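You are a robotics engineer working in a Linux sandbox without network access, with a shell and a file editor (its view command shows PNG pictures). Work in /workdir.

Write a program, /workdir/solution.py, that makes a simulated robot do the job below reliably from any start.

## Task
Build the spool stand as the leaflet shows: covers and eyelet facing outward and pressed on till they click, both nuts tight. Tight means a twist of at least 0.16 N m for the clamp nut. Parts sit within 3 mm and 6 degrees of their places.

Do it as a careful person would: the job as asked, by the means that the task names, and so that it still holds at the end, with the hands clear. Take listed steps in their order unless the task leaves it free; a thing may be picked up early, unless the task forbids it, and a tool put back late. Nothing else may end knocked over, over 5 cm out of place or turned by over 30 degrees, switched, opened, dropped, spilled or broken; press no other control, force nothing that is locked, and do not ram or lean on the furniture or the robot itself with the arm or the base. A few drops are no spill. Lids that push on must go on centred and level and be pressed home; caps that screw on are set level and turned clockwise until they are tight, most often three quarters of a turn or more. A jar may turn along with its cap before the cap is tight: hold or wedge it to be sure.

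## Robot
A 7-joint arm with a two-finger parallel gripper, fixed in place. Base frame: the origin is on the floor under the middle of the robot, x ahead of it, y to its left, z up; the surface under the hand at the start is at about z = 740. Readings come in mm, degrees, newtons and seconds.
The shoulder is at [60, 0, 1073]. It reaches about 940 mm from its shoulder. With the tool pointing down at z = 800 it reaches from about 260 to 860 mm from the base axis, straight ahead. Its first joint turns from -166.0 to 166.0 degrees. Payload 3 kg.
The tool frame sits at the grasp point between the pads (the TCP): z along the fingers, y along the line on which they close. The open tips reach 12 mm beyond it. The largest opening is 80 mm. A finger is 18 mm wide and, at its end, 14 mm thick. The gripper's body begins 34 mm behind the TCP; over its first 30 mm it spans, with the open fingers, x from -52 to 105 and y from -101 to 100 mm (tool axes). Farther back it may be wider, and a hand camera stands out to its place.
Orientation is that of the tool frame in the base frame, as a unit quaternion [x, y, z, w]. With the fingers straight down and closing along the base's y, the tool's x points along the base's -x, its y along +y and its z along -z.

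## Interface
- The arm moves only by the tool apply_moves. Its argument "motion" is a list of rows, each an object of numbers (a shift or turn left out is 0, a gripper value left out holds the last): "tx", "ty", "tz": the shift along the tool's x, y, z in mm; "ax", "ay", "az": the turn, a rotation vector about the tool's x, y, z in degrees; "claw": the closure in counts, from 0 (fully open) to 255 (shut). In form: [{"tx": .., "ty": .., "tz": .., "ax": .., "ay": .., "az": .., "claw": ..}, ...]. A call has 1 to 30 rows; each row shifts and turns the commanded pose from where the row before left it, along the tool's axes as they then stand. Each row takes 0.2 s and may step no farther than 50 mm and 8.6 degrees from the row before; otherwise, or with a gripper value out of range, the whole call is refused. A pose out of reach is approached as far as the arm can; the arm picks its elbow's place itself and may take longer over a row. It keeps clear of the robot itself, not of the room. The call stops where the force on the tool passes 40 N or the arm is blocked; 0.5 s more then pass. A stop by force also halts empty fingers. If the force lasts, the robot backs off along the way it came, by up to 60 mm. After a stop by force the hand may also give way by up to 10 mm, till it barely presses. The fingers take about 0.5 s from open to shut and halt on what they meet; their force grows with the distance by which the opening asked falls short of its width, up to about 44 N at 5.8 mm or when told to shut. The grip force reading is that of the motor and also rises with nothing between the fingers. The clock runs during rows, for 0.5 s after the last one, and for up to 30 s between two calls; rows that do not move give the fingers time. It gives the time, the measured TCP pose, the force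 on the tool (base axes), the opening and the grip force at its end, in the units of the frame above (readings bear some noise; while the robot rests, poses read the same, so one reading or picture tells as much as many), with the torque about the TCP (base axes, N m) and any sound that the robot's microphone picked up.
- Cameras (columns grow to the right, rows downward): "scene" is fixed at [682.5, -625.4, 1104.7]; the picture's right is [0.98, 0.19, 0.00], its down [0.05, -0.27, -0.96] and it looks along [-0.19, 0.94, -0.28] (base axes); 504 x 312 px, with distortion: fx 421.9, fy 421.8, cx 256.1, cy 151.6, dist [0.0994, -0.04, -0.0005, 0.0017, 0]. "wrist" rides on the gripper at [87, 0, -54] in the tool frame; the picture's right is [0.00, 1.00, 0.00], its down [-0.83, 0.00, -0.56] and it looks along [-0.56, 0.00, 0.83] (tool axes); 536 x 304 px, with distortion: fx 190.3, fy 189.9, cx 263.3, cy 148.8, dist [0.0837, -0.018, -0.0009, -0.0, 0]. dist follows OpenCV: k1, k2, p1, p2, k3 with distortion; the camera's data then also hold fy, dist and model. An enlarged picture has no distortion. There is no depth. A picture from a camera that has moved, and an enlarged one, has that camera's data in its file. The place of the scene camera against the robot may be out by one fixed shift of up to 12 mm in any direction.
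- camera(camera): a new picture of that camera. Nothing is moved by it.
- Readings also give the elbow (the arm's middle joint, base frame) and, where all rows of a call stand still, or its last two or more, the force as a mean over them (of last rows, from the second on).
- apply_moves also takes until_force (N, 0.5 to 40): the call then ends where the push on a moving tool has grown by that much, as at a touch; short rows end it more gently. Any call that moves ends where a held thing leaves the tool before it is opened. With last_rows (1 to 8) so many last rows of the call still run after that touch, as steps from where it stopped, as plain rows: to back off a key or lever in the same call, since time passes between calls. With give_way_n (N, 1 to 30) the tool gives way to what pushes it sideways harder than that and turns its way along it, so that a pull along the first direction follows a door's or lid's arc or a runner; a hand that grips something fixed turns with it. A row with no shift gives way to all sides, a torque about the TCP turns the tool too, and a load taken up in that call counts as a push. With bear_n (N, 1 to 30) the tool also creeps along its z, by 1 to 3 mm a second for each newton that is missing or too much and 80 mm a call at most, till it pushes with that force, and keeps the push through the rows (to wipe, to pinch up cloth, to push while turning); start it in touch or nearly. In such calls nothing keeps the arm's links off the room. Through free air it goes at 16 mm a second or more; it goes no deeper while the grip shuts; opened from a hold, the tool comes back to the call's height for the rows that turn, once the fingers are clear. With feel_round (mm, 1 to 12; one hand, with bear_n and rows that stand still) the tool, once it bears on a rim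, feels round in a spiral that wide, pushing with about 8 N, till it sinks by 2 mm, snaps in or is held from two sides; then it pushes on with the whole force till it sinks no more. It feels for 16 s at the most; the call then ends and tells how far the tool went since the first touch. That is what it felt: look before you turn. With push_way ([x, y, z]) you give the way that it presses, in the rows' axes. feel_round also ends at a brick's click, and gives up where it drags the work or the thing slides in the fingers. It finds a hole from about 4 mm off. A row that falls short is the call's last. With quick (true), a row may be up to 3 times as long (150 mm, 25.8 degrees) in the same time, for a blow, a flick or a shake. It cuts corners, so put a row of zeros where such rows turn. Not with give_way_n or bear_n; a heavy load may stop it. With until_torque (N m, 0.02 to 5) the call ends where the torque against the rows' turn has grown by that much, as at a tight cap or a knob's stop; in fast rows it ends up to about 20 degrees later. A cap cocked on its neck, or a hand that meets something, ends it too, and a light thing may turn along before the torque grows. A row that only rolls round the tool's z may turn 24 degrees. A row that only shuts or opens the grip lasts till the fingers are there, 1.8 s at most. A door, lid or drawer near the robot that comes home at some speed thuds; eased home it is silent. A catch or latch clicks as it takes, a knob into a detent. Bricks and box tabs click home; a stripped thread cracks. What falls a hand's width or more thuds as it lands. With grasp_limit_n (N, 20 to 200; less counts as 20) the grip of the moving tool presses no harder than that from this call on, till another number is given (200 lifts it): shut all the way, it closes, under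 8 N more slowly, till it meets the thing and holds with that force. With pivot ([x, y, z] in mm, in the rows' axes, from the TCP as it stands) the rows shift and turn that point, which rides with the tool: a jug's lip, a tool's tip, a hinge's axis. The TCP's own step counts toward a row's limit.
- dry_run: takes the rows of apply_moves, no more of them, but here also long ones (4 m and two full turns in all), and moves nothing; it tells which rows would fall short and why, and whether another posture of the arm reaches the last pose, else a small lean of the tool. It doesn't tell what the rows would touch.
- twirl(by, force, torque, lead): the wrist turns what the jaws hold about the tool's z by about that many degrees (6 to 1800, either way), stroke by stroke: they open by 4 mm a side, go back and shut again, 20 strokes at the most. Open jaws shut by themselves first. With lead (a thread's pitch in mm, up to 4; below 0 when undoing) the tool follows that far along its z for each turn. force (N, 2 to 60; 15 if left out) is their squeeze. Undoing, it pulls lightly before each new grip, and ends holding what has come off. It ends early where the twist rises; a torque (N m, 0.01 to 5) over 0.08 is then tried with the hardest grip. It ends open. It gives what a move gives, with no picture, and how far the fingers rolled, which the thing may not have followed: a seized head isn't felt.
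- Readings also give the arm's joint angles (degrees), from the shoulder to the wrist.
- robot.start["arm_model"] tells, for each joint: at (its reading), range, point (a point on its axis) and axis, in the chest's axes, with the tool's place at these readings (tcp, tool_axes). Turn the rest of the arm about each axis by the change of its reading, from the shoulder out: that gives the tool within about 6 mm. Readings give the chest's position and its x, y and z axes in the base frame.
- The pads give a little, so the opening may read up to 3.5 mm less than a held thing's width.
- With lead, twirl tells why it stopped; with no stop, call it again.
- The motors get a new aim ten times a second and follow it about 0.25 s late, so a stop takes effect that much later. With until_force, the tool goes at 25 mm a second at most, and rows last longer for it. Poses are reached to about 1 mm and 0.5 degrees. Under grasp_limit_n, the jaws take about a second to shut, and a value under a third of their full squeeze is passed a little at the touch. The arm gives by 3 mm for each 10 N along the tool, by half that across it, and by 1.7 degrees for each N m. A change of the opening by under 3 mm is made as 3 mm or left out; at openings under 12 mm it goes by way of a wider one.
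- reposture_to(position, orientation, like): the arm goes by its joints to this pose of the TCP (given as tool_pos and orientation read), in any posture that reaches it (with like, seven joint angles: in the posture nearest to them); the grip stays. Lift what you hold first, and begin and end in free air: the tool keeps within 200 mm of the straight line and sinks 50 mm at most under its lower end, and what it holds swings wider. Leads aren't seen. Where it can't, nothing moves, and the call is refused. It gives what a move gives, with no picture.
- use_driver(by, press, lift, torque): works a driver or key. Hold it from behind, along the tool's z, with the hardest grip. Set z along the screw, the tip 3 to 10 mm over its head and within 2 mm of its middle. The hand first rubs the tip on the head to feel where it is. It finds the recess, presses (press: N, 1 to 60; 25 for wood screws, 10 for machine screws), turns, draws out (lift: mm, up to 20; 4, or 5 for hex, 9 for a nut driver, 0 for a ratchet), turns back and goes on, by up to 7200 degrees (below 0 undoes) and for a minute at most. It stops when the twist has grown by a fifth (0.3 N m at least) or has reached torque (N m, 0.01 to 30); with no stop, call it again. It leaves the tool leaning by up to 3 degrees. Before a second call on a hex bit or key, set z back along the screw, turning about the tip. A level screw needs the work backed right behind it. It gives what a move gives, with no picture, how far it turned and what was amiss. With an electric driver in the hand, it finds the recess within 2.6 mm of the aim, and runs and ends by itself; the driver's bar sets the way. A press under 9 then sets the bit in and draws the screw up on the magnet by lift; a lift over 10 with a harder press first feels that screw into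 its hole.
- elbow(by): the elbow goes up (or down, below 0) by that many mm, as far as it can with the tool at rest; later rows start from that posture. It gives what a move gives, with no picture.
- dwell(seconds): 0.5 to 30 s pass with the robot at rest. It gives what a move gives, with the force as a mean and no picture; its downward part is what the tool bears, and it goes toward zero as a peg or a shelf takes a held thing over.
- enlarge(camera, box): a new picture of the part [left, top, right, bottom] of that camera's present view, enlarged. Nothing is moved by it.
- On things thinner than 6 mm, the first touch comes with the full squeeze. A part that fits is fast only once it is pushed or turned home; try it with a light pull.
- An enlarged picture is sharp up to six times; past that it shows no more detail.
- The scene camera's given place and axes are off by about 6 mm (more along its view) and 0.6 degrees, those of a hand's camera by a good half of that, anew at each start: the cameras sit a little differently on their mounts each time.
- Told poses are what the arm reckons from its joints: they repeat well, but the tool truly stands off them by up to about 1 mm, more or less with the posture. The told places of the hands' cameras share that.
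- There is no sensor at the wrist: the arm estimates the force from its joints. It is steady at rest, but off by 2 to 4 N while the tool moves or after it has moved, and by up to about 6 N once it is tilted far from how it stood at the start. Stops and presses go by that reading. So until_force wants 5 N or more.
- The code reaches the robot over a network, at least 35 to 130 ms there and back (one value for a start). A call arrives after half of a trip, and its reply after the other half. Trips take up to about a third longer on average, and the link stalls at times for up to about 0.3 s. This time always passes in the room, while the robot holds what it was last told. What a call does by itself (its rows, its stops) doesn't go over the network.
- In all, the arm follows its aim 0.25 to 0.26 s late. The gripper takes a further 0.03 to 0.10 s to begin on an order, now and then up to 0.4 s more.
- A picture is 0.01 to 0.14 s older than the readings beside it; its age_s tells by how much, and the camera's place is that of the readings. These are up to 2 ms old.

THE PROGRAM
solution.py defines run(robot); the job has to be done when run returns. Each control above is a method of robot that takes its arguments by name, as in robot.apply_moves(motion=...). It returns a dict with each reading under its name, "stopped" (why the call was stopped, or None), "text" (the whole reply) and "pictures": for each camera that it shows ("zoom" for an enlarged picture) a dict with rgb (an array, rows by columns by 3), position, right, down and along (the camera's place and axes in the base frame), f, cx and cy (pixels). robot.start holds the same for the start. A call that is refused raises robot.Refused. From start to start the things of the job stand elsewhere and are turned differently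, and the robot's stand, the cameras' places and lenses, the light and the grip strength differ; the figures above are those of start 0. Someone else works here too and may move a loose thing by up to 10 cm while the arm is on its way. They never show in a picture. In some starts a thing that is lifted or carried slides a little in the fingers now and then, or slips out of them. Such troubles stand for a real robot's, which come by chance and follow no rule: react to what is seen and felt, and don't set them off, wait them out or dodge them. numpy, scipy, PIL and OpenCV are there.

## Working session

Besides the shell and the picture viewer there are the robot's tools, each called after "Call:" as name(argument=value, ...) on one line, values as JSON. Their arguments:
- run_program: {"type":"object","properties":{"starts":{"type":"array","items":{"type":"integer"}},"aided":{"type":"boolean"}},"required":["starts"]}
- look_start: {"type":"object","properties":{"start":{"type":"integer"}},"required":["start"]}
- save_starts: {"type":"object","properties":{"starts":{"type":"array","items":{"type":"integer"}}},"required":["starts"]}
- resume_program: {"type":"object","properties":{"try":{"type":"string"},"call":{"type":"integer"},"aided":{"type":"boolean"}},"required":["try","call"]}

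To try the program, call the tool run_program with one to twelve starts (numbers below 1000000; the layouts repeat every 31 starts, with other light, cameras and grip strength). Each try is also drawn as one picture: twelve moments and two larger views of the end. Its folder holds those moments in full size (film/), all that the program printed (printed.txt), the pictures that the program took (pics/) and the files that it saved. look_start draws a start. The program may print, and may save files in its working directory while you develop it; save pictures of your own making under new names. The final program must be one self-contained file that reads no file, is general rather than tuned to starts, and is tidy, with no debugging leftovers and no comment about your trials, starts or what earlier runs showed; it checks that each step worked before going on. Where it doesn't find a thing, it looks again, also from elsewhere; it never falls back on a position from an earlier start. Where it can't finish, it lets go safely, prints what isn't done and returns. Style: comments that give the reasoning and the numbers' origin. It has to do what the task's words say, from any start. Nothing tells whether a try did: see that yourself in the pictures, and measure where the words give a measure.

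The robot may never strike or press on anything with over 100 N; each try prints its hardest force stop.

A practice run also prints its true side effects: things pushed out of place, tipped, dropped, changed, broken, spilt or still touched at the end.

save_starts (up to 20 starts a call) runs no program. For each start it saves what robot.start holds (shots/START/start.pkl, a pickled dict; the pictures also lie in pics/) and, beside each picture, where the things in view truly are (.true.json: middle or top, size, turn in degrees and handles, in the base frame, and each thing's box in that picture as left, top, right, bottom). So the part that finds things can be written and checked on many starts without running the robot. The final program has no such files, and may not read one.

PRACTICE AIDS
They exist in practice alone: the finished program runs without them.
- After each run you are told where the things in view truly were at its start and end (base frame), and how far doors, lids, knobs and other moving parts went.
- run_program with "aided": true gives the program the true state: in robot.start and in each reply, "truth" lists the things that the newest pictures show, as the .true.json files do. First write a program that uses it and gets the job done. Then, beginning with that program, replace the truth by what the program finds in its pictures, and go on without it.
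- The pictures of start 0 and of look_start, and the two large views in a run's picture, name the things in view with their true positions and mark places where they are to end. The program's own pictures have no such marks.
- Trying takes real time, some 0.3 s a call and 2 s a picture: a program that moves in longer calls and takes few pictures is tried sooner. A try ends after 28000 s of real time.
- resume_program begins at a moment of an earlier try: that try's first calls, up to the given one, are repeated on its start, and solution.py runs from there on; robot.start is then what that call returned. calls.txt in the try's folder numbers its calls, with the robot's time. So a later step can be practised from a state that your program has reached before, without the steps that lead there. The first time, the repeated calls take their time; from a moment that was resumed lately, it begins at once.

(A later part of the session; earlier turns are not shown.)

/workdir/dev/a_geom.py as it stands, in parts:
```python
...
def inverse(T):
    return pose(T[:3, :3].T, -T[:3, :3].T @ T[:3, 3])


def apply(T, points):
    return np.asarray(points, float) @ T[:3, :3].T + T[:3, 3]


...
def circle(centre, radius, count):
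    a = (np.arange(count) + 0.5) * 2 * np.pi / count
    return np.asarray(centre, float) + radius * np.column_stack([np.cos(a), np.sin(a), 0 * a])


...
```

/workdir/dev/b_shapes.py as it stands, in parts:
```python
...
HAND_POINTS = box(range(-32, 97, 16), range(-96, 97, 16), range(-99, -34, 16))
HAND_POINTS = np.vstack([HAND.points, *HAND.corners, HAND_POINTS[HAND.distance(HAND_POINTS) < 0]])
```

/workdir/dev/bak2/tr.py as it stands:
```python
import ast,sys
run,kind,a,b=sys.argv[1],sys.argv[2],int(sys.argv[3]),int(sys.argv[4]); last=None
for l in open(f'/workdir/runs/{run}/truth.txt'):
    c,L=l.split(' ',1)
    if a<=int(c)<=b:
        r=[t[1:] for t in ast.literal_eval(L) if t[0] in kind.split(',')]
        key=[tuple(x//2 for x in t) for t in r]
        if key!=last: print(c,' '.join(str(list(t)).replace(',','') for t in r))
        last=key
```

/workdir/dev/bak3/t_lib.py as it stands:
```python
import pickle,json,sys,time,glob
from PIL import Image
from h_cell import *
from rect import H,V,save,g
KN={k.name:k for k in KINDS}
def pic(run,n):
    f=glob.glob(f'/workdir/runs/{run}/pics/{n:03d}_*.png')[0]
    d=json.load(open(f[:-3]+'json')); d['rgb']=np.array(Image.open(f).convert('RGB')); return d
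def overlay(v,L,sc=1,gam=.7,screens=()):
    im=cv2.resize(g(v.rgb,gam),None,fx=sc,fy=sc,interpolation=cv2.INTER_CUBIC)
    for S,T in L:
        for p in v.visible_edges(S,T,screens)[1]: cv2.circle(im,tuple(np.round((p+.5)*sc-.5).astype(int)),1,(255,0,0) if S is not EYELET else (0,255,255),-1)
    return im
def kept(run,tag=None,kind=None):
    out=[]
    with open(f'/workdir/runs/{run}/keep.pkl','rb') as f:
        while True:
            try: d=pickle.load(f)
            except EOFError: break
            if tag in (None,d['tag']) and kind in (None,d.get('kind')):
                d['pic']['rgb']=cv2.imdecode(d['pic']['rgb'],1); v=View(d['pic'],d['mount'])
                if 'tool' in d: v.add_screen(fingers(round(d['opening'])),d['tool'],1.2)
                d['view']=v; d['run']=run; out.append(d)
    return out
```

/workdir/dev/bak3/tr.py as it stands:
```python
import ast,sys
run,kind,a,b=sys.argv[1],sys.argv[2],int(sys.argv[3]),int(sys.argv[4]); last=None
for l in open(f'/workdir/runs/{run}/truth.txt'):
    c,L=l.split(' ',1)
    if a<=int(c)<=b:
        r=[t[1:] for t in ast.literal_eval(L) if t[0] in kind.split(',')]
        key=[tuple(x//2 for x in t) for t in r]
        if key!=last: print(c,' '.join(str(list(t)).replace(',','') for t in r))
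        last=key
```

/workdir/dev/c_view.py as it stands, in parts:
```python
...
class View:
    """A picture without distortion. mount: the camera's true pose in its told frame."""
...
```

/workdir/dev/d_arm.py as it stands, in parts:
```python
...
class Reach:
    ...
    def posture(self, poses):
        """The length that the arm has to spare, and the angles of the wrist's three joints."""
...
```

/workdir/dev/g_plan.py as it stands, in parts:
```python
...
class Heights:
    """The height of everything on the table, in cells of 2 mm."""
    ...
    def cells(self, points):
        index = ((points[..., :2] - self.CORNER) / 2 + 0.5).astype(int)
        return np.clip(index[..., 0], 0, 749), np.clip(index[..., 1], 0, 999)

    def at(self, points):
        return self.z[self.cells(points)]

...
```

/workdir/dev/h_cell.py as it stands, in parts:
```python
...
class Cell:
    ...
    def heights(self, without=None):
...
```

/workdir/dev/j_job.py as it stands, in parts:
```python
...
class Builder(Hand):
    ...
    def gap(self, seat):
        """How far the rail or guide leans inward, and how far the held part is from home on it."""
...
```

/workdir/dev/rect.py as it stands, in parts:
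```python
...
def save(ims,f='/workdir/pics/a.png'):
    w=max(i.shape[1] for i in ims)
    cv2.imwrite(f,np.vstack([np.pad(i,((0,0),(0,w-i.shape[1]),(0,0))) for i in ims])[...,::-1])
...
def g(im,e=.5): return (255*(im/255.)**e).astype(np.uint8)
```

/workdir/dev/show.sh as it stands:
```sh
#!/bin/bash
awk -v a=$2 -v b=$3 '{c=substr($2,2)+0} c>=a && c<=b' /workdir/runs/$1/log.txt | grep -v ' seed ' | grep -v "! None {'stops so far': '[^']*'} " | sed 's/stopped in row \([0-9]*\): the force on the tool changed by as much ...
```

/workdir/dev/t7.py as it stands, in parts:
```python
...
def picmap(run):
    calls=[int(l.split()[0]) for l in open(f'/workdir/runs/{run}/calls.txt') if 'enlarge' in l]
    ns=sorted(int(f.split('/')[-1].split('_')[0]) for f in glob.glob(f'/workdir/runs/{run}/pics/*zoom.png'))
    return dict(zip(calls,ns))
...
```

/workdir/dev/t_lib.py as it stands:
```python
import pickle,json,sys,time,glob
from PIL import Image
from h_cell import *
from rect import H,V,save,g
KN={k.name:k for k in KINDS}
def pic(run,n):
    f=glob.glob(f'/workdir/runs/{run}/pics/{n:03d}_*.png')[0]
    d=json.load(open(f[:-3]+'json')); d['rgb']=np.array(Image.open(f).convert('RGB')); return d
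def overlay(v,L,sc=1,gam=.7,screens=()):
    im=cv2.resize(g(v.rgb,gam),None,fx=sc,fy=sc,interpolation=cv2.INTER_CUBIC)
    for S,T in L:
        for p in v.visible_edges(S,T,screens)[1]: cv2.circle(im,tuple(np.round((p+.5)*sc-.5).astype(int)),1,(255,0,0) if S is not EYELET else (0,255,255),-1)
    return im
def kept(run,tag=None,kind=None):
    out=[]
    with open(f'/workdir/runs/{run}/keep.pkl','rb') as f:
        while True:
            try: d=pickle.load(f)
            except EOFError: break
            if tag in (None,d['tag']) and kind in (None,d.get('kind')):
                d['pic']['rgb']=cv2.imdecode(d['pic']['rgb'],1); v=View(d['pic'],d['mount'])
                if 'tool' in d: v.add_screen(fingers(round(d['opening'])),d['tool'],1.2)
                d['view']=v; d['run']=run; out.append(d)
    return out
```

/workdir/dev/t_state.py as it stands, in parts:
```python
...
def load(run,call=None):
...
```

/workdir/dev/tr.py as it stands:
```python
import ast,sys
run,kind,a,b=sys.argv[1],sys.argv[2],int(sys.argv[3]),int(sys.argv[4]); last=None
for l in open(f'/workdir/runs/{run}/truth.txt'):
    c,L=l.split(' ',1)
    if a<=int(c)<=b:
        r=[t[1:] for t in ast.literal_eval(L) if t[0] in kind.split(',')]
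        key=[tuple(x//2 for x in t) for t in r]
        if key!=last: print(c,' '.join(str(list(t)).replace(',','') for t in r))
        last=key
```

```bash
cd /workdir/dev; grep -h '#562 !' /workdir/runs/036_start9/log.txt | cut -c1-700; grep -h -E '#136[56] !' /workdir/runs/036_start1/log.txt | cut -c1-700; grep -h ' ! ' /workdir/runs/036_start*/log.txt | cut -d' ' -f4- | sed 's/[0-9.-]\+/N/g' | cut -c1-110 | sort | uniq -c | sort -rn | head -12; grep -E '#5(3[0-9]|[4-6][0-9]) ' /workdir/runs/036_start9/log.txt | cut -c1-140 | head -20; awk '$1>=535 && $1<=566' /workdir/runs/036_start9/calls.txt | grep -v enlarge | tr '\n' ';'; ls /workdir/runs/036_start9 | grep -v '^ov' | head -30 | tr '\n' ' '
```

```text
772 #562 ! stopped in row 6: the arm was blocked (hand on something outside); the commanded pose is now the measured one {'the wrist leant on something up to 41 N': ''} [-0.8 1.0 -1.5]
2146 #1365 ! None {'out of reach approached as far as the arm can': 'row 19 (row 19: joint 2 7 at its end (1 is at the shoulder); short by 4.0 mm and 4.0 degrees)'} [0.0 0.8 1.7]
2147 #1366 ! None {'out of reach approached as far as the arm can': 'row 1 (row 1: joint 2 7 at its end (1 is at the shoulder); short by 8.0 mm and 8.0 degrees)'} [0.8 0.6 1.2]
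    350 None {'fingers rolled': N 'strokes': N} [N N N]
     72 the twist at the wrist rose to the torque asked for {'fingers rolled': N 'strokes': N} [N N N]
     35 None {'heard': 'snap'} [N N N]
      8 stopped in row N: the held thing left the tool; the commanded pose is now the measured one [N N N]
      2 None {'out of reach approached as far as the arm can': 'row N (row N: joint N N at its end (N is at the should
      1 stopped in row N: the arm was blocked (hand on something outside); the commanded pose is now the measured one 
757 #530 seed bearing [474 616] 0.07 ([486.9 627.3 747] [0 0 1])
757 #531 seed bearing [343 703] 0.07 ([338.6 712.9 743.5] [0 0 1])
757 #532 seed bearing [365 714] 0.23 ([370.1 722.9 751] [0 1 0])
757 #533 seed bearing [165 764] 0.23 ([167.5 772.2 751] [0 1 0])
757 #534 seed bearing [94 858] 0.51 ([92.7 860 751] [0 1 0])
757 #535 seed bearing [284 630] 0.07 ([290.5 640.6 743.5] [0 0 1])
757 #536 seed bearing [398 742] 0.07 ([394.3 759.7 743.5] [0 0 1])
757 #536 SETBACK no way to take the bearing
761 #537 STEP 5 bearing 1369
763 #544 seed bearing [-32 688] 0.21 ([-37.8 683.7 751] [0 1 0])
763 #545 seed bearing [-92 628] 0.2 ([-97.1 630.8 743.5] [0 0 1])
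767 #552 seed bearing [252 794] 0.29 ([260.7 792.9 751] [0 1 0])
767 #553 seed bearing [1 703] 0.17 ([-8.6 700 743.5] [0 0 1])
767 #554 seed bearing [-59 643] 0.17 ([-71.1 637.7 743.5] [0 0 1])
767 #555 seed bearing [-119 583] 0.21 ([-134.1 575.5 743.5] [0 0 1])
767 #556 seed bearing [82 869] 0.31 ([78.4 879.6 751] [0 1 0])
767 #557 seed bearing [-106 655] 0.07 ([-109.1 648.9 747] [0 0 1])
767 #558 seed bearing [-129 630] 0.07 ([-134.9 621.7 747] [0 0 1])
767 #559 seed bearing [49 724] 0.07 ([40.9 728.8 747] [0 0 1])
767 #560 seed bearing [9 713] 0.17 ([2.5 708.3 751] [0 1 0])
537 760.6 s apply_moves;538 763.3 s apply_moves;546 766.8 s apply_moves;562 772.0 s apply_moves;563 772.8 s apply_moves;564 777.6 s apply_moves;calls.txt film film.png keep.pkl log.txt pics printed.txt solution.py state_1127.bin state_1280.bin state_135.bin state_1351.bin state_230.bin state_311.bin state_391.bin state_45.bin state_469.bin state_537.bin state_563.bin state_701.bin state_806.bin state_895.bin state_946.bin trace.txt truth.txt 
```

```bash
cd /workdir/dev; python3 - <<'EOF'
from t_lib import *
from t7 import picmap
import t_state
run='036_start9'; pm=picmap(run); c=t_state.load(run,537)
ims=[]
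for call in (min(k for k in pm if k>=539),min(k for k in pm if k>=547),min(k for k in pm if k>=565)):
    v=View(pic(run,pm[call])); T=v.told@inverse(c.camera); print(call,T[:3,3].round(),T[:3,2].round(2)); ims.append(g(v.rgb,.7))
f=sorted(glob.glob(f'/workdir/runs/{run}/film/*'))
print(f[:3])
a=np.array(Image.open(f[3]).convert('RGB')); print(a.shape)
ims.append(cv2.resize(a,(536,304)))
Image.fromarray(np.vstack([np.hstack(ims[:2]),np.hstack(ims[2:])])).save('/workdir/pics/a.png')
EOF
grep -E '#(49[0-9]|5[012][0-9]) seed' /workdir/runs/036_start9/log.txt | cut -d' ' -f2,5-7 | tr '\n' ';'
```

```text
539 [ 88. 719. 930.] [-0.01 -0.24 -0.97]
547 [ 94. 729. 930.] [ 0.14 -0.2  -0.97]
565 [634. 311. 930.] [-0.21 -0.12 -0.97]
['/workdir/runs/036_start9/film/00_0s.png', '/workdir/runs/036_start9/film/01_55s.png', '/workdir/runs/036_start9/film/02_127s.png']
(400, 640, 3)
#520 [37 556] 0.07;#521 [25 493] 0.2;#522 [273 662] 0.07;#529 [360 688] 0.13;Traceback (most recent call last):
  File "<stdin>", line 12, in <module>
    return _nx.concatenate(arrs, 1, dtype=dtype, casting=casting)
           ~~~~~~~~~~~~~~~^^^^^^^^^^^^^^^^^^^^^^^^^^^^^^^^^^^^^^^
ValueError: all the input array dimensions except for the concatenation axis must match exactly, but along dimension 0, the array at index 0 has size 306 and the array at index 1 has size 304
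```

View /workdir/pics/a.png

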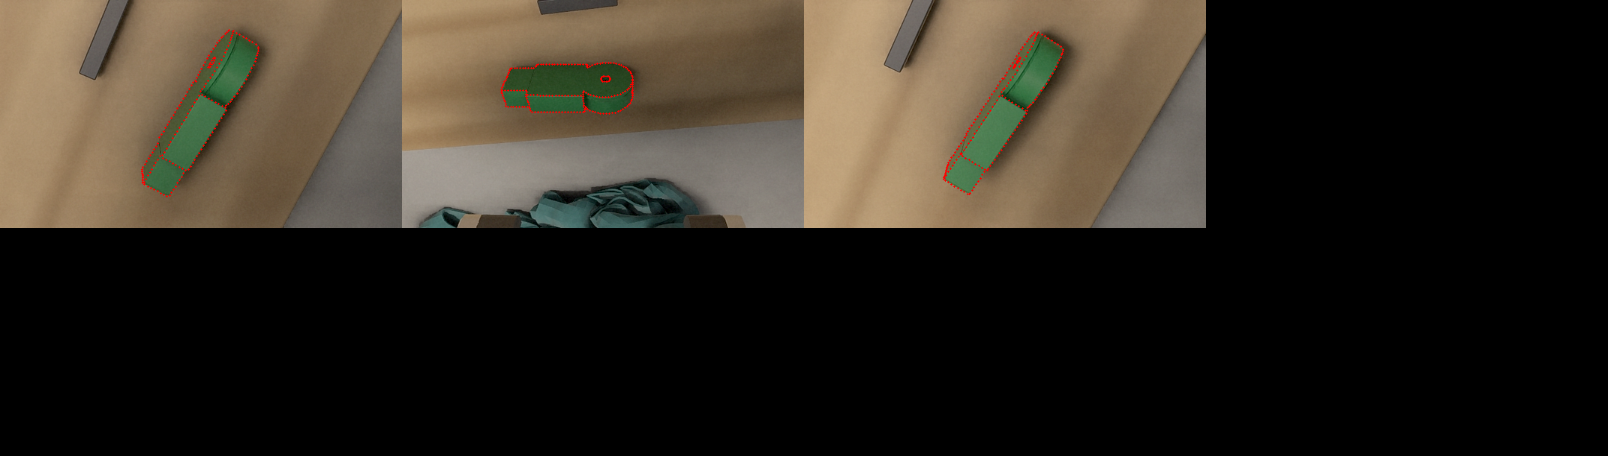

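```bash
cd /workdir/dev; python3 - <<'EOF'
from t_lib import *
from t7 import picmap
import t_state
run='036_start9'; pm=picmap(run); c=t_state.load(run,537)
ims=[]
for call in (min(k for k in pm if k>=539),min(k for k in pm if k>=547),min(k for k in pm if k>=515)):
    v=View(pic(run,pm[call])); T=v.told@inverse(c.camera); ims.append(cv2.resize(g(v.rgb,.7),(536,304))); print(T[:3,3].round())
f=sorted(glob.glob(f'/workdir/runs/{run}/film/*'))
a=np.array(Image.open(f[3]).convert('RGB'))
ims.append(cv2.resize(a,(536,304)))
Image.fromarray(np.vstack([np.hstack(ims[:2]),np.hstack(ims[2:])])).save('/workdir/pics/a.png')
EOF
```

```text
[ 88. 719. 930.]
[ 94. 729. 930.]
[286. 507. 930.]
```

View /workdir/pics/a.png

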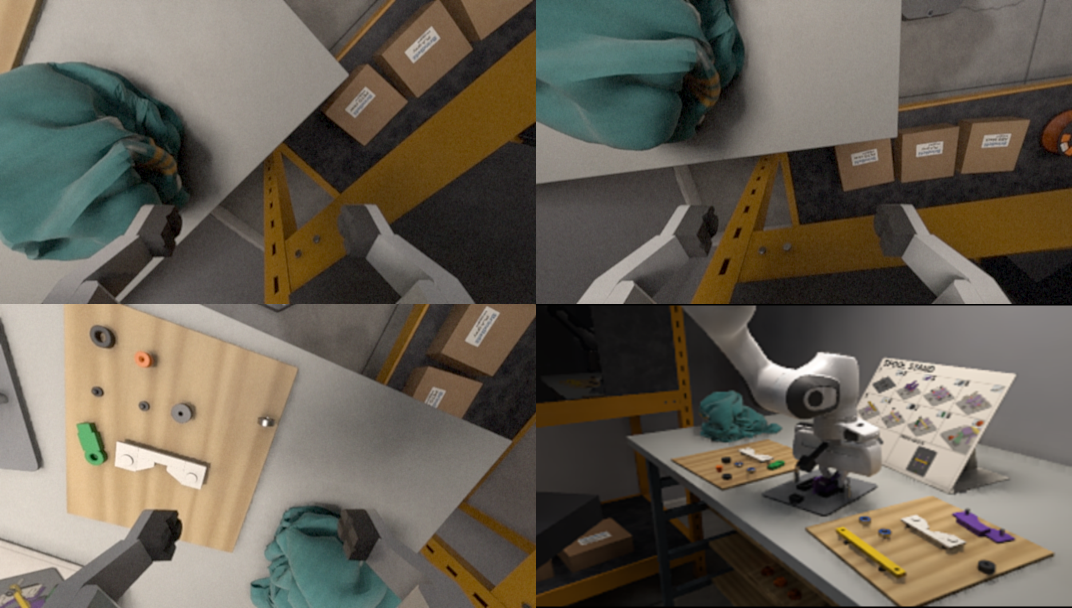

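```bash
cd /workdir/dev; ./show.sh 036_start15 780 850 170 | grep -v 'inspect 0.[86]' | tail -12; awk '$1>=844 && $1<=862' /workdir/runs/036_start15/calls.txt | tr '\n' ';'; ls /workdir/runs/036_start15/film /workdir/runs/036_start15/state*| tr '\n' ' '; python3 - <<'EOF'
from t_lib import *
from t7 import picmap
import t_state
np.set_printoptions(suppress=True,linewidth=200,precision=2)
run='036_start15'; pm=picmap(run); c=t_state.load(run,max(x for x in (int(f.split('_')[-1][:-4]) for f in glob.glob(f'/workdir/runs/{run}/state_*.bin')) if x<=849))
d=[d for d in kept(run,'inspect') if d['call']==849][0]; T=d['tool']; print(T,c.arm.reach.posture(T[None]),c.leaflet[:3,3],c.base[:3,3],[b[:3,3] for b in c.boards])
h=np.maximum(c.heights().z,c.rests.z); H_=Heights(h)
P=apply(T,HAND_POINTS); gap=P[:,2]-H_.at(P); i=gap.argmin(); print(gap[i],HAND_POINTS[i],P[i])
im=cv2.applyColorMap(np.clip((h-740)*4,0,255).astype(np.uint8),cv2.COLORMAP_TURBO)
for p in P: cv2.circle(im,tuple(int(x) for x in H_.cells(p)[::-1]),0,(255,255,255),-1)
im=cv2.resize(im[150:560,430:830][::-1,::-1],None,fx=1.3,fy=1.3)[...,::-1]
a=cv2.resize(g(d['view'].rgb,.7),(536,304)); a=np.vstack([a,np.zeros((im.shape[0]-304,536,3),np.uint8)])
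Image.fromarray(np.hstack([im,a])).save('/workdir/pics/a.png')
EOF
```

```text
#813 locate cover 5 0.64 [-1.4 -1 0.7] [780.6 147.3 760.5] [0 0 1]
#820 grip -0.3 32.7 [0.32 0.54 -0.18] [0 0 -0.3] [0.8 0.9 1.5] [43.1 60.9 -37.4 82.3 42.8 51.4 33.7]
#824 inspect 0.9 0.82 0.82 0.0 [([0.1 -0.4 -0.3] [0.1 0 0.7]) ([0.5 -0.4 -0.6] [0.1 0 0.8])]
#831 put [0.2 0.07 1.18] [0.2 0 -0.2] [40.9 49.1 -25.8 99.4 31.8 39.1 -41.9]
#834 plan cover 10.3 w 48.4 tcp [32.8 22.5 14.5] z [0 -0.78 -0.63] cam 0.78 to ([459 489 748] [0 1 0])
#837 locate cover 5 0.87 [-0.9 0.3 0] [717.8 216.1 751.8] [0 0 1]
#844 grip -1.1 33.5 [0.12 0.52 -0.79] [-0.3 0.2 0.2] [-0.5 1.9 3] [62 69.5 -44.3 86 -17.4 36.7 -72.2]
#847 SETBACK the arm fell short
#847 STEP 6 cover 1861
#847 plan cover 6.3 w 48.4 tcp [32.8 23 15.1] z [0 -0.78 -0.63] cam -0.63 to ([459 489 748] [0 1 0])
#849 inspect 0.9 0.35 0.36 0.7 [([0 0.2 -0.1] [-0.1 0.3 0]) ([-0.5 0.2 -0.6] [-0.4 3.3 0.1])]
#850 SETBACK FORCE row 3
844 1156.6 s apply_moves;845 1157.7 s apply_moves;846 1158.7 s apply_moves;847 1163.0 s apply_moves;848 1169.9 s apply_moves;849 1170.0 s enlarge;850 1171.6 s apply_moves;851 1172.3 s apply_moves;852 1176.5 s apply_moves;853 1176.5 s enlarge;854 1176.6 s enlarge;855 1176.7 s enlarge;856 1176.7 s enlarge;857 1176.8 s enlarge;858 1176.8 s enlarge;859 1177.7 s enlarge;860 1179.6 s enlarge;861 1191.1 s apply_moves;862 1191.1 s enlarge;/workdir/runs/036_start15/state_1042.bin /workdir/runs/036_start15/state_1230.bin /workdir/runs/036_start15/state_1395.bin /workdir/runs/036_start15/state_142.bin /workdir/runs/036_start15/state_1487.bin /workdir/runs/036_start15/state_240.bin /workdir/runs/036_start15/state_312.bin /workdir/runs/036_start15/state_415.bin /workdir/runs/036_start15/state_45.bin /workdir/runs/036_start15/state_515.bin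 /workdir/runs/036_start15/state_597.bin /workdir/runs/036_start15/state_639.bin /workdir/runs/036_start15/state_930.bin /workdir/runs/036_start15/state_989.bin  /workdir/runs/036_start15/film: 00_0s.png 01_56s.png 02_130s.png 03_214s.png 04_344s.png 05_532s.png 06_809s.png 07_1008s.png 08_1255s.png 09_1544s.png 10_2016s.png 11_2368s.png [[  0.71  -0.42  -0.57 487.1 ]
 [ -0.33  -0.91   0.26 512.5 ]
 [ -0.63   0.01  -0.78 803.1 ]
 [  0.     0.     0.     1.  ]] (array([79.44]), array([37.54]), array([70.03]), array([-89.1])) [701.18 490.71 740.  ] [569.07 314.89 740.59] [array([372.77, 501.64, 740.  ]), array([768.34, 132.35, 740.  ])]
41.63091418003705 [ 96. -15. -50.] [589.7  481.62 781.63]
```

View /workdir/pics/a.png

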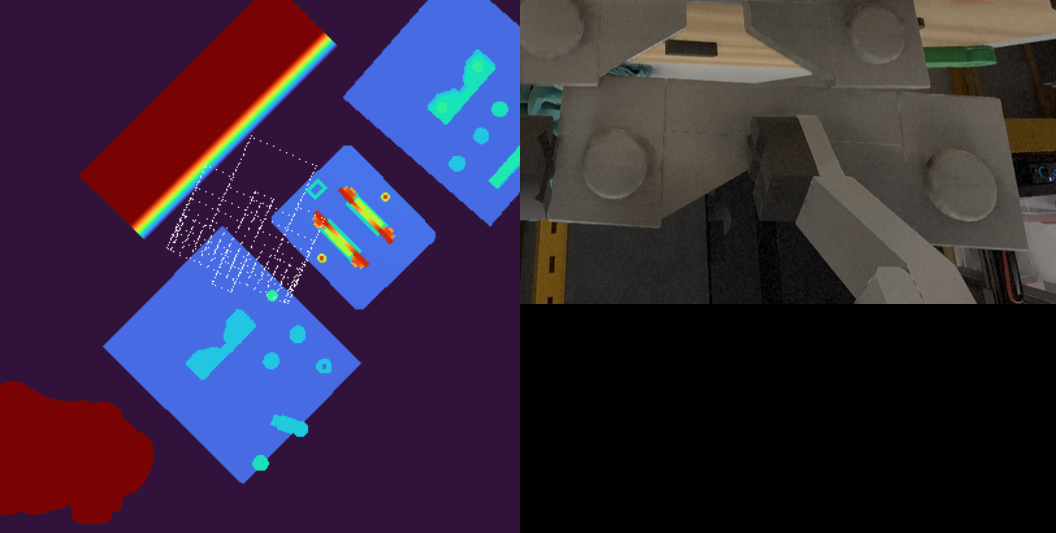

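```bash
cd /workdir/dev; awk '{c=substr($2,2)+0} c>=625 && c<=812' /workdir/runs/036_start15/log.txt | grep -v 'inspect 0.[86]' | cut -d' ' -f2- | cut -c1-130 | head -40; python3 tr.py 036_start15 cover 625 880 | cut -c1-100
```

```text
#626 plan cover 0.1 w 48.4 tcp [-32.8 27 2.5] z [0 -1 0] cam -0.0 to None
#629 locate cover 5 0.83 [-1.5 -0.8 0] [475.1 493.4 765.7] [0 1 0]
#636 grip -0.5 33.3 [-0.13 -0.25 0.41] [-0.2 0.1 -0.3] [-0.1 1.1 0.8] [49.8 37.9 0 111.7 -0.2 30.5 -96]
#638 ! stopped in row 2: the held thing left the tool; the commanded pose is now the measured one [0.0 1.5 -1.0]
#638 SETBACK stopped in row 2: the held thing left the tool; the commanded pose is now the measured one
#639 STEP 6 cover 1462
#642 base 0.83 [-0.21 -0.15 0.02] [-0.03 -0.02 0.01] 740.61
#642 host 0.8 [0.03 0.13 0.09] [1 0.2 -0.2]
#643 confirm bearing 0.92 [-0.1 -0.3 0.3] [0.9 -0.2 0]
#644 confirm bearing 0.94 [-0.3 -0.2 0.4] [1 0 0]
#651 seed cover [561 569] 0.07 ([546.2 571.9 743.8] [0 0 1])
#652 seed cover [681 297] 0.28 ([682.5 289.7 751.8] [0 0 1])
#659 seed cover [477 499] 0.31 ([459.6 477.8 765.7] [0 1 0])
#660 seed cover [519 434] 0.33 ([520.5 419.8 750.9] [-0.01 -0.38 0.92])
#661 seed cover [555 400] 0.28 ([548.3 396.7 755.7] [-0.02 0.32 0.95])
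#662 seed cover [687 307] 0.2 ([680.8 288.4 751.8] [0 0 1])
#663 seed cover [566 501] 0.1 ([559.2 480.3 751.8] [0 0 1])
#670 seed cover [603 419] 0.07 ([601.2 398.2 751.8] [0 0 1])
#671 seed cover [518 573] 0.13 ([540.8 567.5 751.8] [0 0 1])
#672 seed cover [747 435] 0.35 ([749.1 453.8 751.8] [0 0 1])
#679 seed cover [630 232] 0.27 ([638.6 216.5 743.7] [0 0 1])
#680 seed cover [559 559] 0.08 ([542.1 567.2 751.8] [0 0 1])
#681 seed cover [482 253] 0.14 ([461.9 261.1 748.7] [0 -0.29 0.96])
#682 seed cover [833 356] 0.12 ([872.3 368 743.8] [0 0 1])
#683 seed cover [574 723] 0.24 ([596.1 706.2 757.7] [0 1 0])
#690 seed cover [747 435] 0.34 ([751.1 451.6 751.7] [0 0 1])
#697 seed cover [529 431] 0.16 ([540.3 457.9 743.8] [0 0 1])
#698 seed cover [689 293] 0.21 ([705.6 296.3 751.8] [0 0 1])
#699 seed cover [692 486] 0.34 ([712.9 490.7 751.7] [0 0 1])
#706 seed cover [634 210] 0.25 ([648.7 222.1 751.8] [0 0 1])
#707 seed cover [580 538] 0.08 ([568.7 531.4 751.8] [0 0 1])
#714 seed cover [461 477] 0.51 ([476.7 498.4 765.7] [0 1 0])
#715 seed cover [518 423] 0.23 ([520.3 414.4 743.8] [0 0 1])
#716 seed cover [566 492] 0.09 ([551.4 472 751.8] [0 0 1])
#717 seed cover [680 297] 0.19 ([704.5 306.5 751.8] [0 0 1])
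#718 seed cover [554 723] 0.11 ([548.2 715.1 751.8] [0 0 1])
#731 seed cover [325 676] 0.31 ([326 662.5 751.8] [0 0 1])
#738 seed cover [444 358] 0.2 ([461.4 380.9 751.8] [0 0 1])
#739 seed cover [625 242] 0.28 ([644.1 224.7 743.7] [0 0 1])
#740 seed cover [517 551] 0.21 ([494.9 523.8 767.3] [-0.02 0.99 0.1])
629 [476 493 766 56 90] [780 147 760 -41 0]
642 [477 498 766 56 90] [780 147 760 -41 0]
824 [477 498 766 56 90] [719 215 779 37 0]
837 [477 498 766 56 90] [719 216 752 38 0]
849 [477 498 766 56 90] [463 488 800 65 90]
853 [477 498 766 56 90] [476 553 918 -43 37]
858 [477 498 766 56 90] [476 553 918 -43 38]
862 [477 498 766 56 90] [736 69 792 -21 90]
877 [477 498 766 56 90] [735 70 766 -21 90]
```

```bash
cd /workdir/dev; ./show.sh 036_start2 740 812 160; python3 - <<'EOF'
import glob,re,collections,numpy as np
D=collections.defaultdict(list)
for f in glob.glob('/workdir/runs/03[36]_start*/log.txt'):
    for l in open(f):
        w=l.split()
        if len(w)<4: continue
        if w[2]=='confirm': D['confirm '+w[3]].append(float(w[4]))
        elif w[2] in('host','base') and w[3][0] in '01' : D[w[2]].append(float(w[3]))
        elif w[2]=='locate' and w[4]=='5': D['locate '+w[3]].append(float(w[5]))
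for k in sorted(D): v=np.sort(D[k]); print(k,len(v),v[:9],np.percentile(v,[10,50]).round(2))
EOF
```

```text
#741 put [0.55 -0.18 0.79] [-0.2 -0.4 -0.2] [-40.6 77.6 60.7 81.3 -31.7 74.6 -112.8]
#744 plan cover 0.1 w 48.4 tcp [32.8 27 2.5] z [0 -1 0] cam -0.0 to None
#747 locate cover 5 0.89 [-0.2 1.5 0] [699.7 138.6 765.7] [0 1 0]
#754 grip -0.5 27.6 [-0.09 -0.31 0.81] [-0.1 0.3 0] [-0.9 0.6 -0.7] [-25.6 63.3 49.2 89.5 -56.2 55 -89.2]
#758 inspect 0.9 0.45 0.8 1.0 [([0.8 0.3 0] [0 2.9 -0.1]) ([2 0.8 -0.2] [0.4 -0.3 0.1])]
#758 inspect 0.8 0.8 0.93 0.3 [([2 0.8 -0.2] [0.4 -0.3 0.1]) ([1.6 1.2 0.2] [0.4 -0.2 0.2])]
#758 SETBACK the cover has slid in the fingers
#758 STEP 7 cover 2106
#758 plan cover 3.1 w 48.4 tcp [33.6 25.8 0.3] z [-0.01 -1 0.01] cam 0.01 to ([396 510 748] [0 1 0])
#767 put [-0.3 0.23 0.87] [0 -0.1 -0.4] [9.8 61.5 53.1 99.3 -61.3 54.2 -43.7]
#770 plan cover 0.1 w 48.4 tcp [32.8 27 2.5] z [0 -1 0] cam -0.0 to None
#773 locate cover 5 0.91 [-1.1 -0.1 0] [396.9 507.6 765.7] [0 1 0]
#780 grip -0.5 27.7 [-0.55 0.56 0] [-0.1 0.1 0] [-1.1 0.5 -0.6] [8.8 61.4 53.5 100.4 -61.8 52.8 -43.3]
#784 inspect 0.9 0.55 0.89 0.9 [([0.9 0.5 0.2] [0.2 1 0]) ([2.4 0.7 -0.9] [0.2 -0.2 0.1])]
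#784 SETBACK the cover has slid in the fingers
#784 STEP 7 cover 2174
#784 plan cover 3.1 w 48.4 tcp [33.5 25.9 -0.6] z [0 -1 0.01] cam 0.0 to ([396 510 748] [0 1 0])
#786 inspect 0.9 0.85 0.91 0.2 [([-1.1 -0.2 0] [0.3 -0.2 0]) ([-1.5 -0.1 0.3] [0.3 0 0])]
#793 put [-0.45 -0.32 1.25] [0 0.1 -0.1] [9.8 61.2 52.9 99.5 -60.8 53.8 -44]
#796 plan cover 0.1 w 48.4 tcp [32.8 27 2.5] z [0 -1 0] cam -0.0 to None
#799 locate cover 5 0.84 [-0.9 0.1 0] [397 507.2 765.7] [0 1 0]
#806 grip -0.5 28.2 [0.5 0.29 -1] [-0.1 0 -0.2] [-0.7 2.7 1] [9.3 60.8 53 100.3 -60.9 53 -44.3]
#810 inspect 0.9 0.43 0.82 0.9 [([0.8 0.1 0] [0 2.5 0]) ([2.1 0.5 -0.3] [0.3 -0.4 0.2])]
#811 base 0.77 [-0.28 0.07 -0.21] [0.03 0.1 0.06] 739.79
#811 host 0.7 [0.03 0.2 0.18] [1.9 0 0]
base 782 [0.39 0.4  0.46 0.46 0.47 0.5  0.51 0.52 0.53] [0.65 0.78]
confirm bar 23 [0.66 0.7  0.71 0.79 0.8  0.81 0.81 0.82 0.82] [0.73 0.85]
confirm bearing 198 [0.72 0.73 0.74 0.77 0.77 0.77 0.77 0.78 0.78] [0.83 0.94]
confirm cover 46 [0.65 0.79 0.8  0.83 0.84 0.85 0.85 0.87 0.87] [0.84 0.9 ]
confirm eyelet 18 [0.77 0.8  0.81 0.83 0.88 0.89 0.9  0.9  0.91] [0.81 0.91]
confirm guide 20 [0.84 0.85 0.85 0.85 0.87 0.87 0.87 0.88 0.88] [0.85 0.9 ]
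confirm nut 44 [0.8  0.82 0.84 0.87 0.88 0.9  0.9  0.9  0.9 ] [0.89 0.94]
confirm rail 50 [0.39 0.4  0.4  0.42 0.44 0.47 0.5  0.53 0.68] [0.47 0.76]
host 448 [0.5  0.53 0.56 0.57 0.57 0.59 0.59 0.61 0.61] [0.67 0.77]
locate bar 27 [0.39 0.5  0.71 0.75 0.75 0.83 0.83 0.84 0.84] [0.73 0.87]
locate bearing 214 [0.07 0.38 0.42 0.54 0.65 0.72 0.74 0.75 0.76] [0.84 0.96]
locate cover 137 [0.13 0.19 0.31 0.36 0.52 0.53 0.62 0.63 0.63] [0.68 0.85]
locate eyelet 61 [0.03 0.43 0.46 0.49 0.5  0.51 0.66 0.69 0.69] [0.66 0.9 ]
locate guide 213 [0.   0.03 0.08 0.13 0.13 0.14 0.14 0.15 0.15] [0.16 0.2 ]
locate nut 170 [0.   0.15 0.84 0.85 0.85 0.86 0.86 0.86 0.86] [0.88 0.92]
locate rail 150 [0.11 0.55 0.56 0.56 0.57 0.57 0.58 0.58 0.6 ] [0.66 0.82]
```

```bash
cd /workdir/dev; wc -l *.py | tail -60; cat build.py; cat mk.py; cat cfg.py; cat x0.py; cat e5.py; cat ed.py
```

```text
   179 c_view.py
     2 cfg.py
   160 d_arm.py
    50 e1.py
    38 e2.py
    19 e3.py
     6 e4.py
    10 e5.py
   337 e_find.py
     3 ed.py
   147 f_kinds.py
   196 g_plan.py
   381 h_cell.py
   234 i_hand.py
   358 j_job.py
    12 k_run.py
     8 mk.py
   152 old_arm.py
    23 rect.py
    15 t1.py
    15 t10.py
    13 t11.py
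    18 t12.py
    17 t13.py
    17 t14.py
    14 t15.py
    24 t16.py
    18 t17.py
     7 t2.py
    11 t3.py
    15 t4.py
    20 t5.py
    30 t6.py
    42 t7.py
    12 t8.py
    12 t9.py
    15 t_bench.py
    30 t_col.py
    50 t_dims.py
    31 t_dims2.py
    24 t_find.py
    20 t_find2.py
    23 t_find3.py
     7 t_grasps.py
    13 t_ik.py
    24 t_lib.py
     5 t_m.py
    17 t_plan.py
    19 t_shapes0.py
    24 t_state.py
     9 tr.py
    22 x0.py
    16 x1.py
    17 x2.py
    19 x3.py
    35 x4.py
     9 x5.py
    41 x_lib.py
    61 z_dev.py
  3444 total
import sys,re
final='--final' in sys.argv
files=[a for a in sys.argv[1:] if not a.startswith('--')]
core=['a_geom.py','b_shapes.py','c_view.py','d_arm.py','e_find.py','f_kinds.py','g_plan.py','h_cell.py','i_hand.py','j_job.py']
out=[]
for f in ([] if final else ['z_dev.py'])+core+files:
    s=open('/workdir/dev/'+f).read()
    s=''.join(l for l in s.splitlines(True) if '# build:drop' not in l and not (final and '# build:dev' in l))
    out.append(s.strip('\n')+'\n')
open('/workdir/solution.py','w').write('\n\n'.join(out))
compile(open('/workdir/solution.py').read(),'s','exec')
# mk.py LAST [run k]
import sys,base64,pickle,zlib,subprocess
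last=int(sys.argv[1]); st=''
if len(sys.argv)>2:
    b=open(f'/workdir/runs/{sys.argv[2]}/state_{sys.argv[3]}.bin','rb').read(); st=base64.b64encode(b).decode()
    print('resume at call',pickle.loads(zlib.decompress(b))['call'])
open('/workdir/dev/cfg.py','w').write(f'LAST={last}\nSTATE={st!r}\n')
subprocess.run(['python3','/workdir/dev/build.py','cfg.py','x0.py','e5.py'])
LAST=13
STATE=''
def restore(robot):
    robot=Counting(robot); KIND={k.name:k for k in KINDS}
    if not STATE:
        start={k:v for k,v in robot.start.items() if k not in ('pictures','truth')}
        start['pictures']={'wrist':{**robot.start['pictures']['wrist'],'rgb':robot.start['pictures']['wrist']['rgb']*0}}
        _START[0]=start
        return robot,Builder(robot)
    S=pickle.loads(zlib.decompress(base64.b64decode(STATE))); start=_START[0]=S['start']; _T[2]=S['call']
    robot.start={**start,**{k:v for k,v in robot.start.items() if k!='pictures'}}
    c=Builder(robot)
    for n in 'mount grey boards base leaflet camera lens frame'.split(): setattr(c,n,S[n])
    c.fixed=Heights(S['fixed'].astype(np.float32)); c.rests=Heights(S['rests'].astype(np.float32))
    for n,T,seat in S['parts']:
        c.parts.append(Part(KIND[n],T)); c.parts[-1].seat=seat
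    if 'built' in S: S['seats']=[(i,True) for i in S['built'].values()]
    for s,(i,done) in zip(c.seats,S['seats']): s.part,s.done=None if i is None else c.parts[i],done
    c.last_seen={KIND[k]:v for k,v in S.get('last_seen',{}).items()}
    c.surveyed=True
    return robot,c
def truth(robot,c,name,near=70):
    r=robot.enlarge(camera='wrist',box=[130,50,400,204])
    return [(t['centre'],t['yaw'],t['tilt']) for t in r.get('truth',[]) if name in t['name'] and np.linalg.norm(np.array(t['centre'])-c.arm.place)<near]
def run(robot):
    import traceback
    robot,c=restore(robot)
    try:
        c.build()
        c.withdraw()
        LOG('DONE',round(time.time()-_T[1])); print('done')
    except Enough: pass
    except Exception as e:
        LOG(traceback.format_exc()[-700:]); print('failed',repr(e),[s.done for s in c.seats].index(False))
def sub(f,a,b):
    f='/workdir/dev/'+f
    s=open(f).read(); assert s.count(a)==1,(f,s.count(a),a); open(f,'w').write(s.replace(a,b))
```

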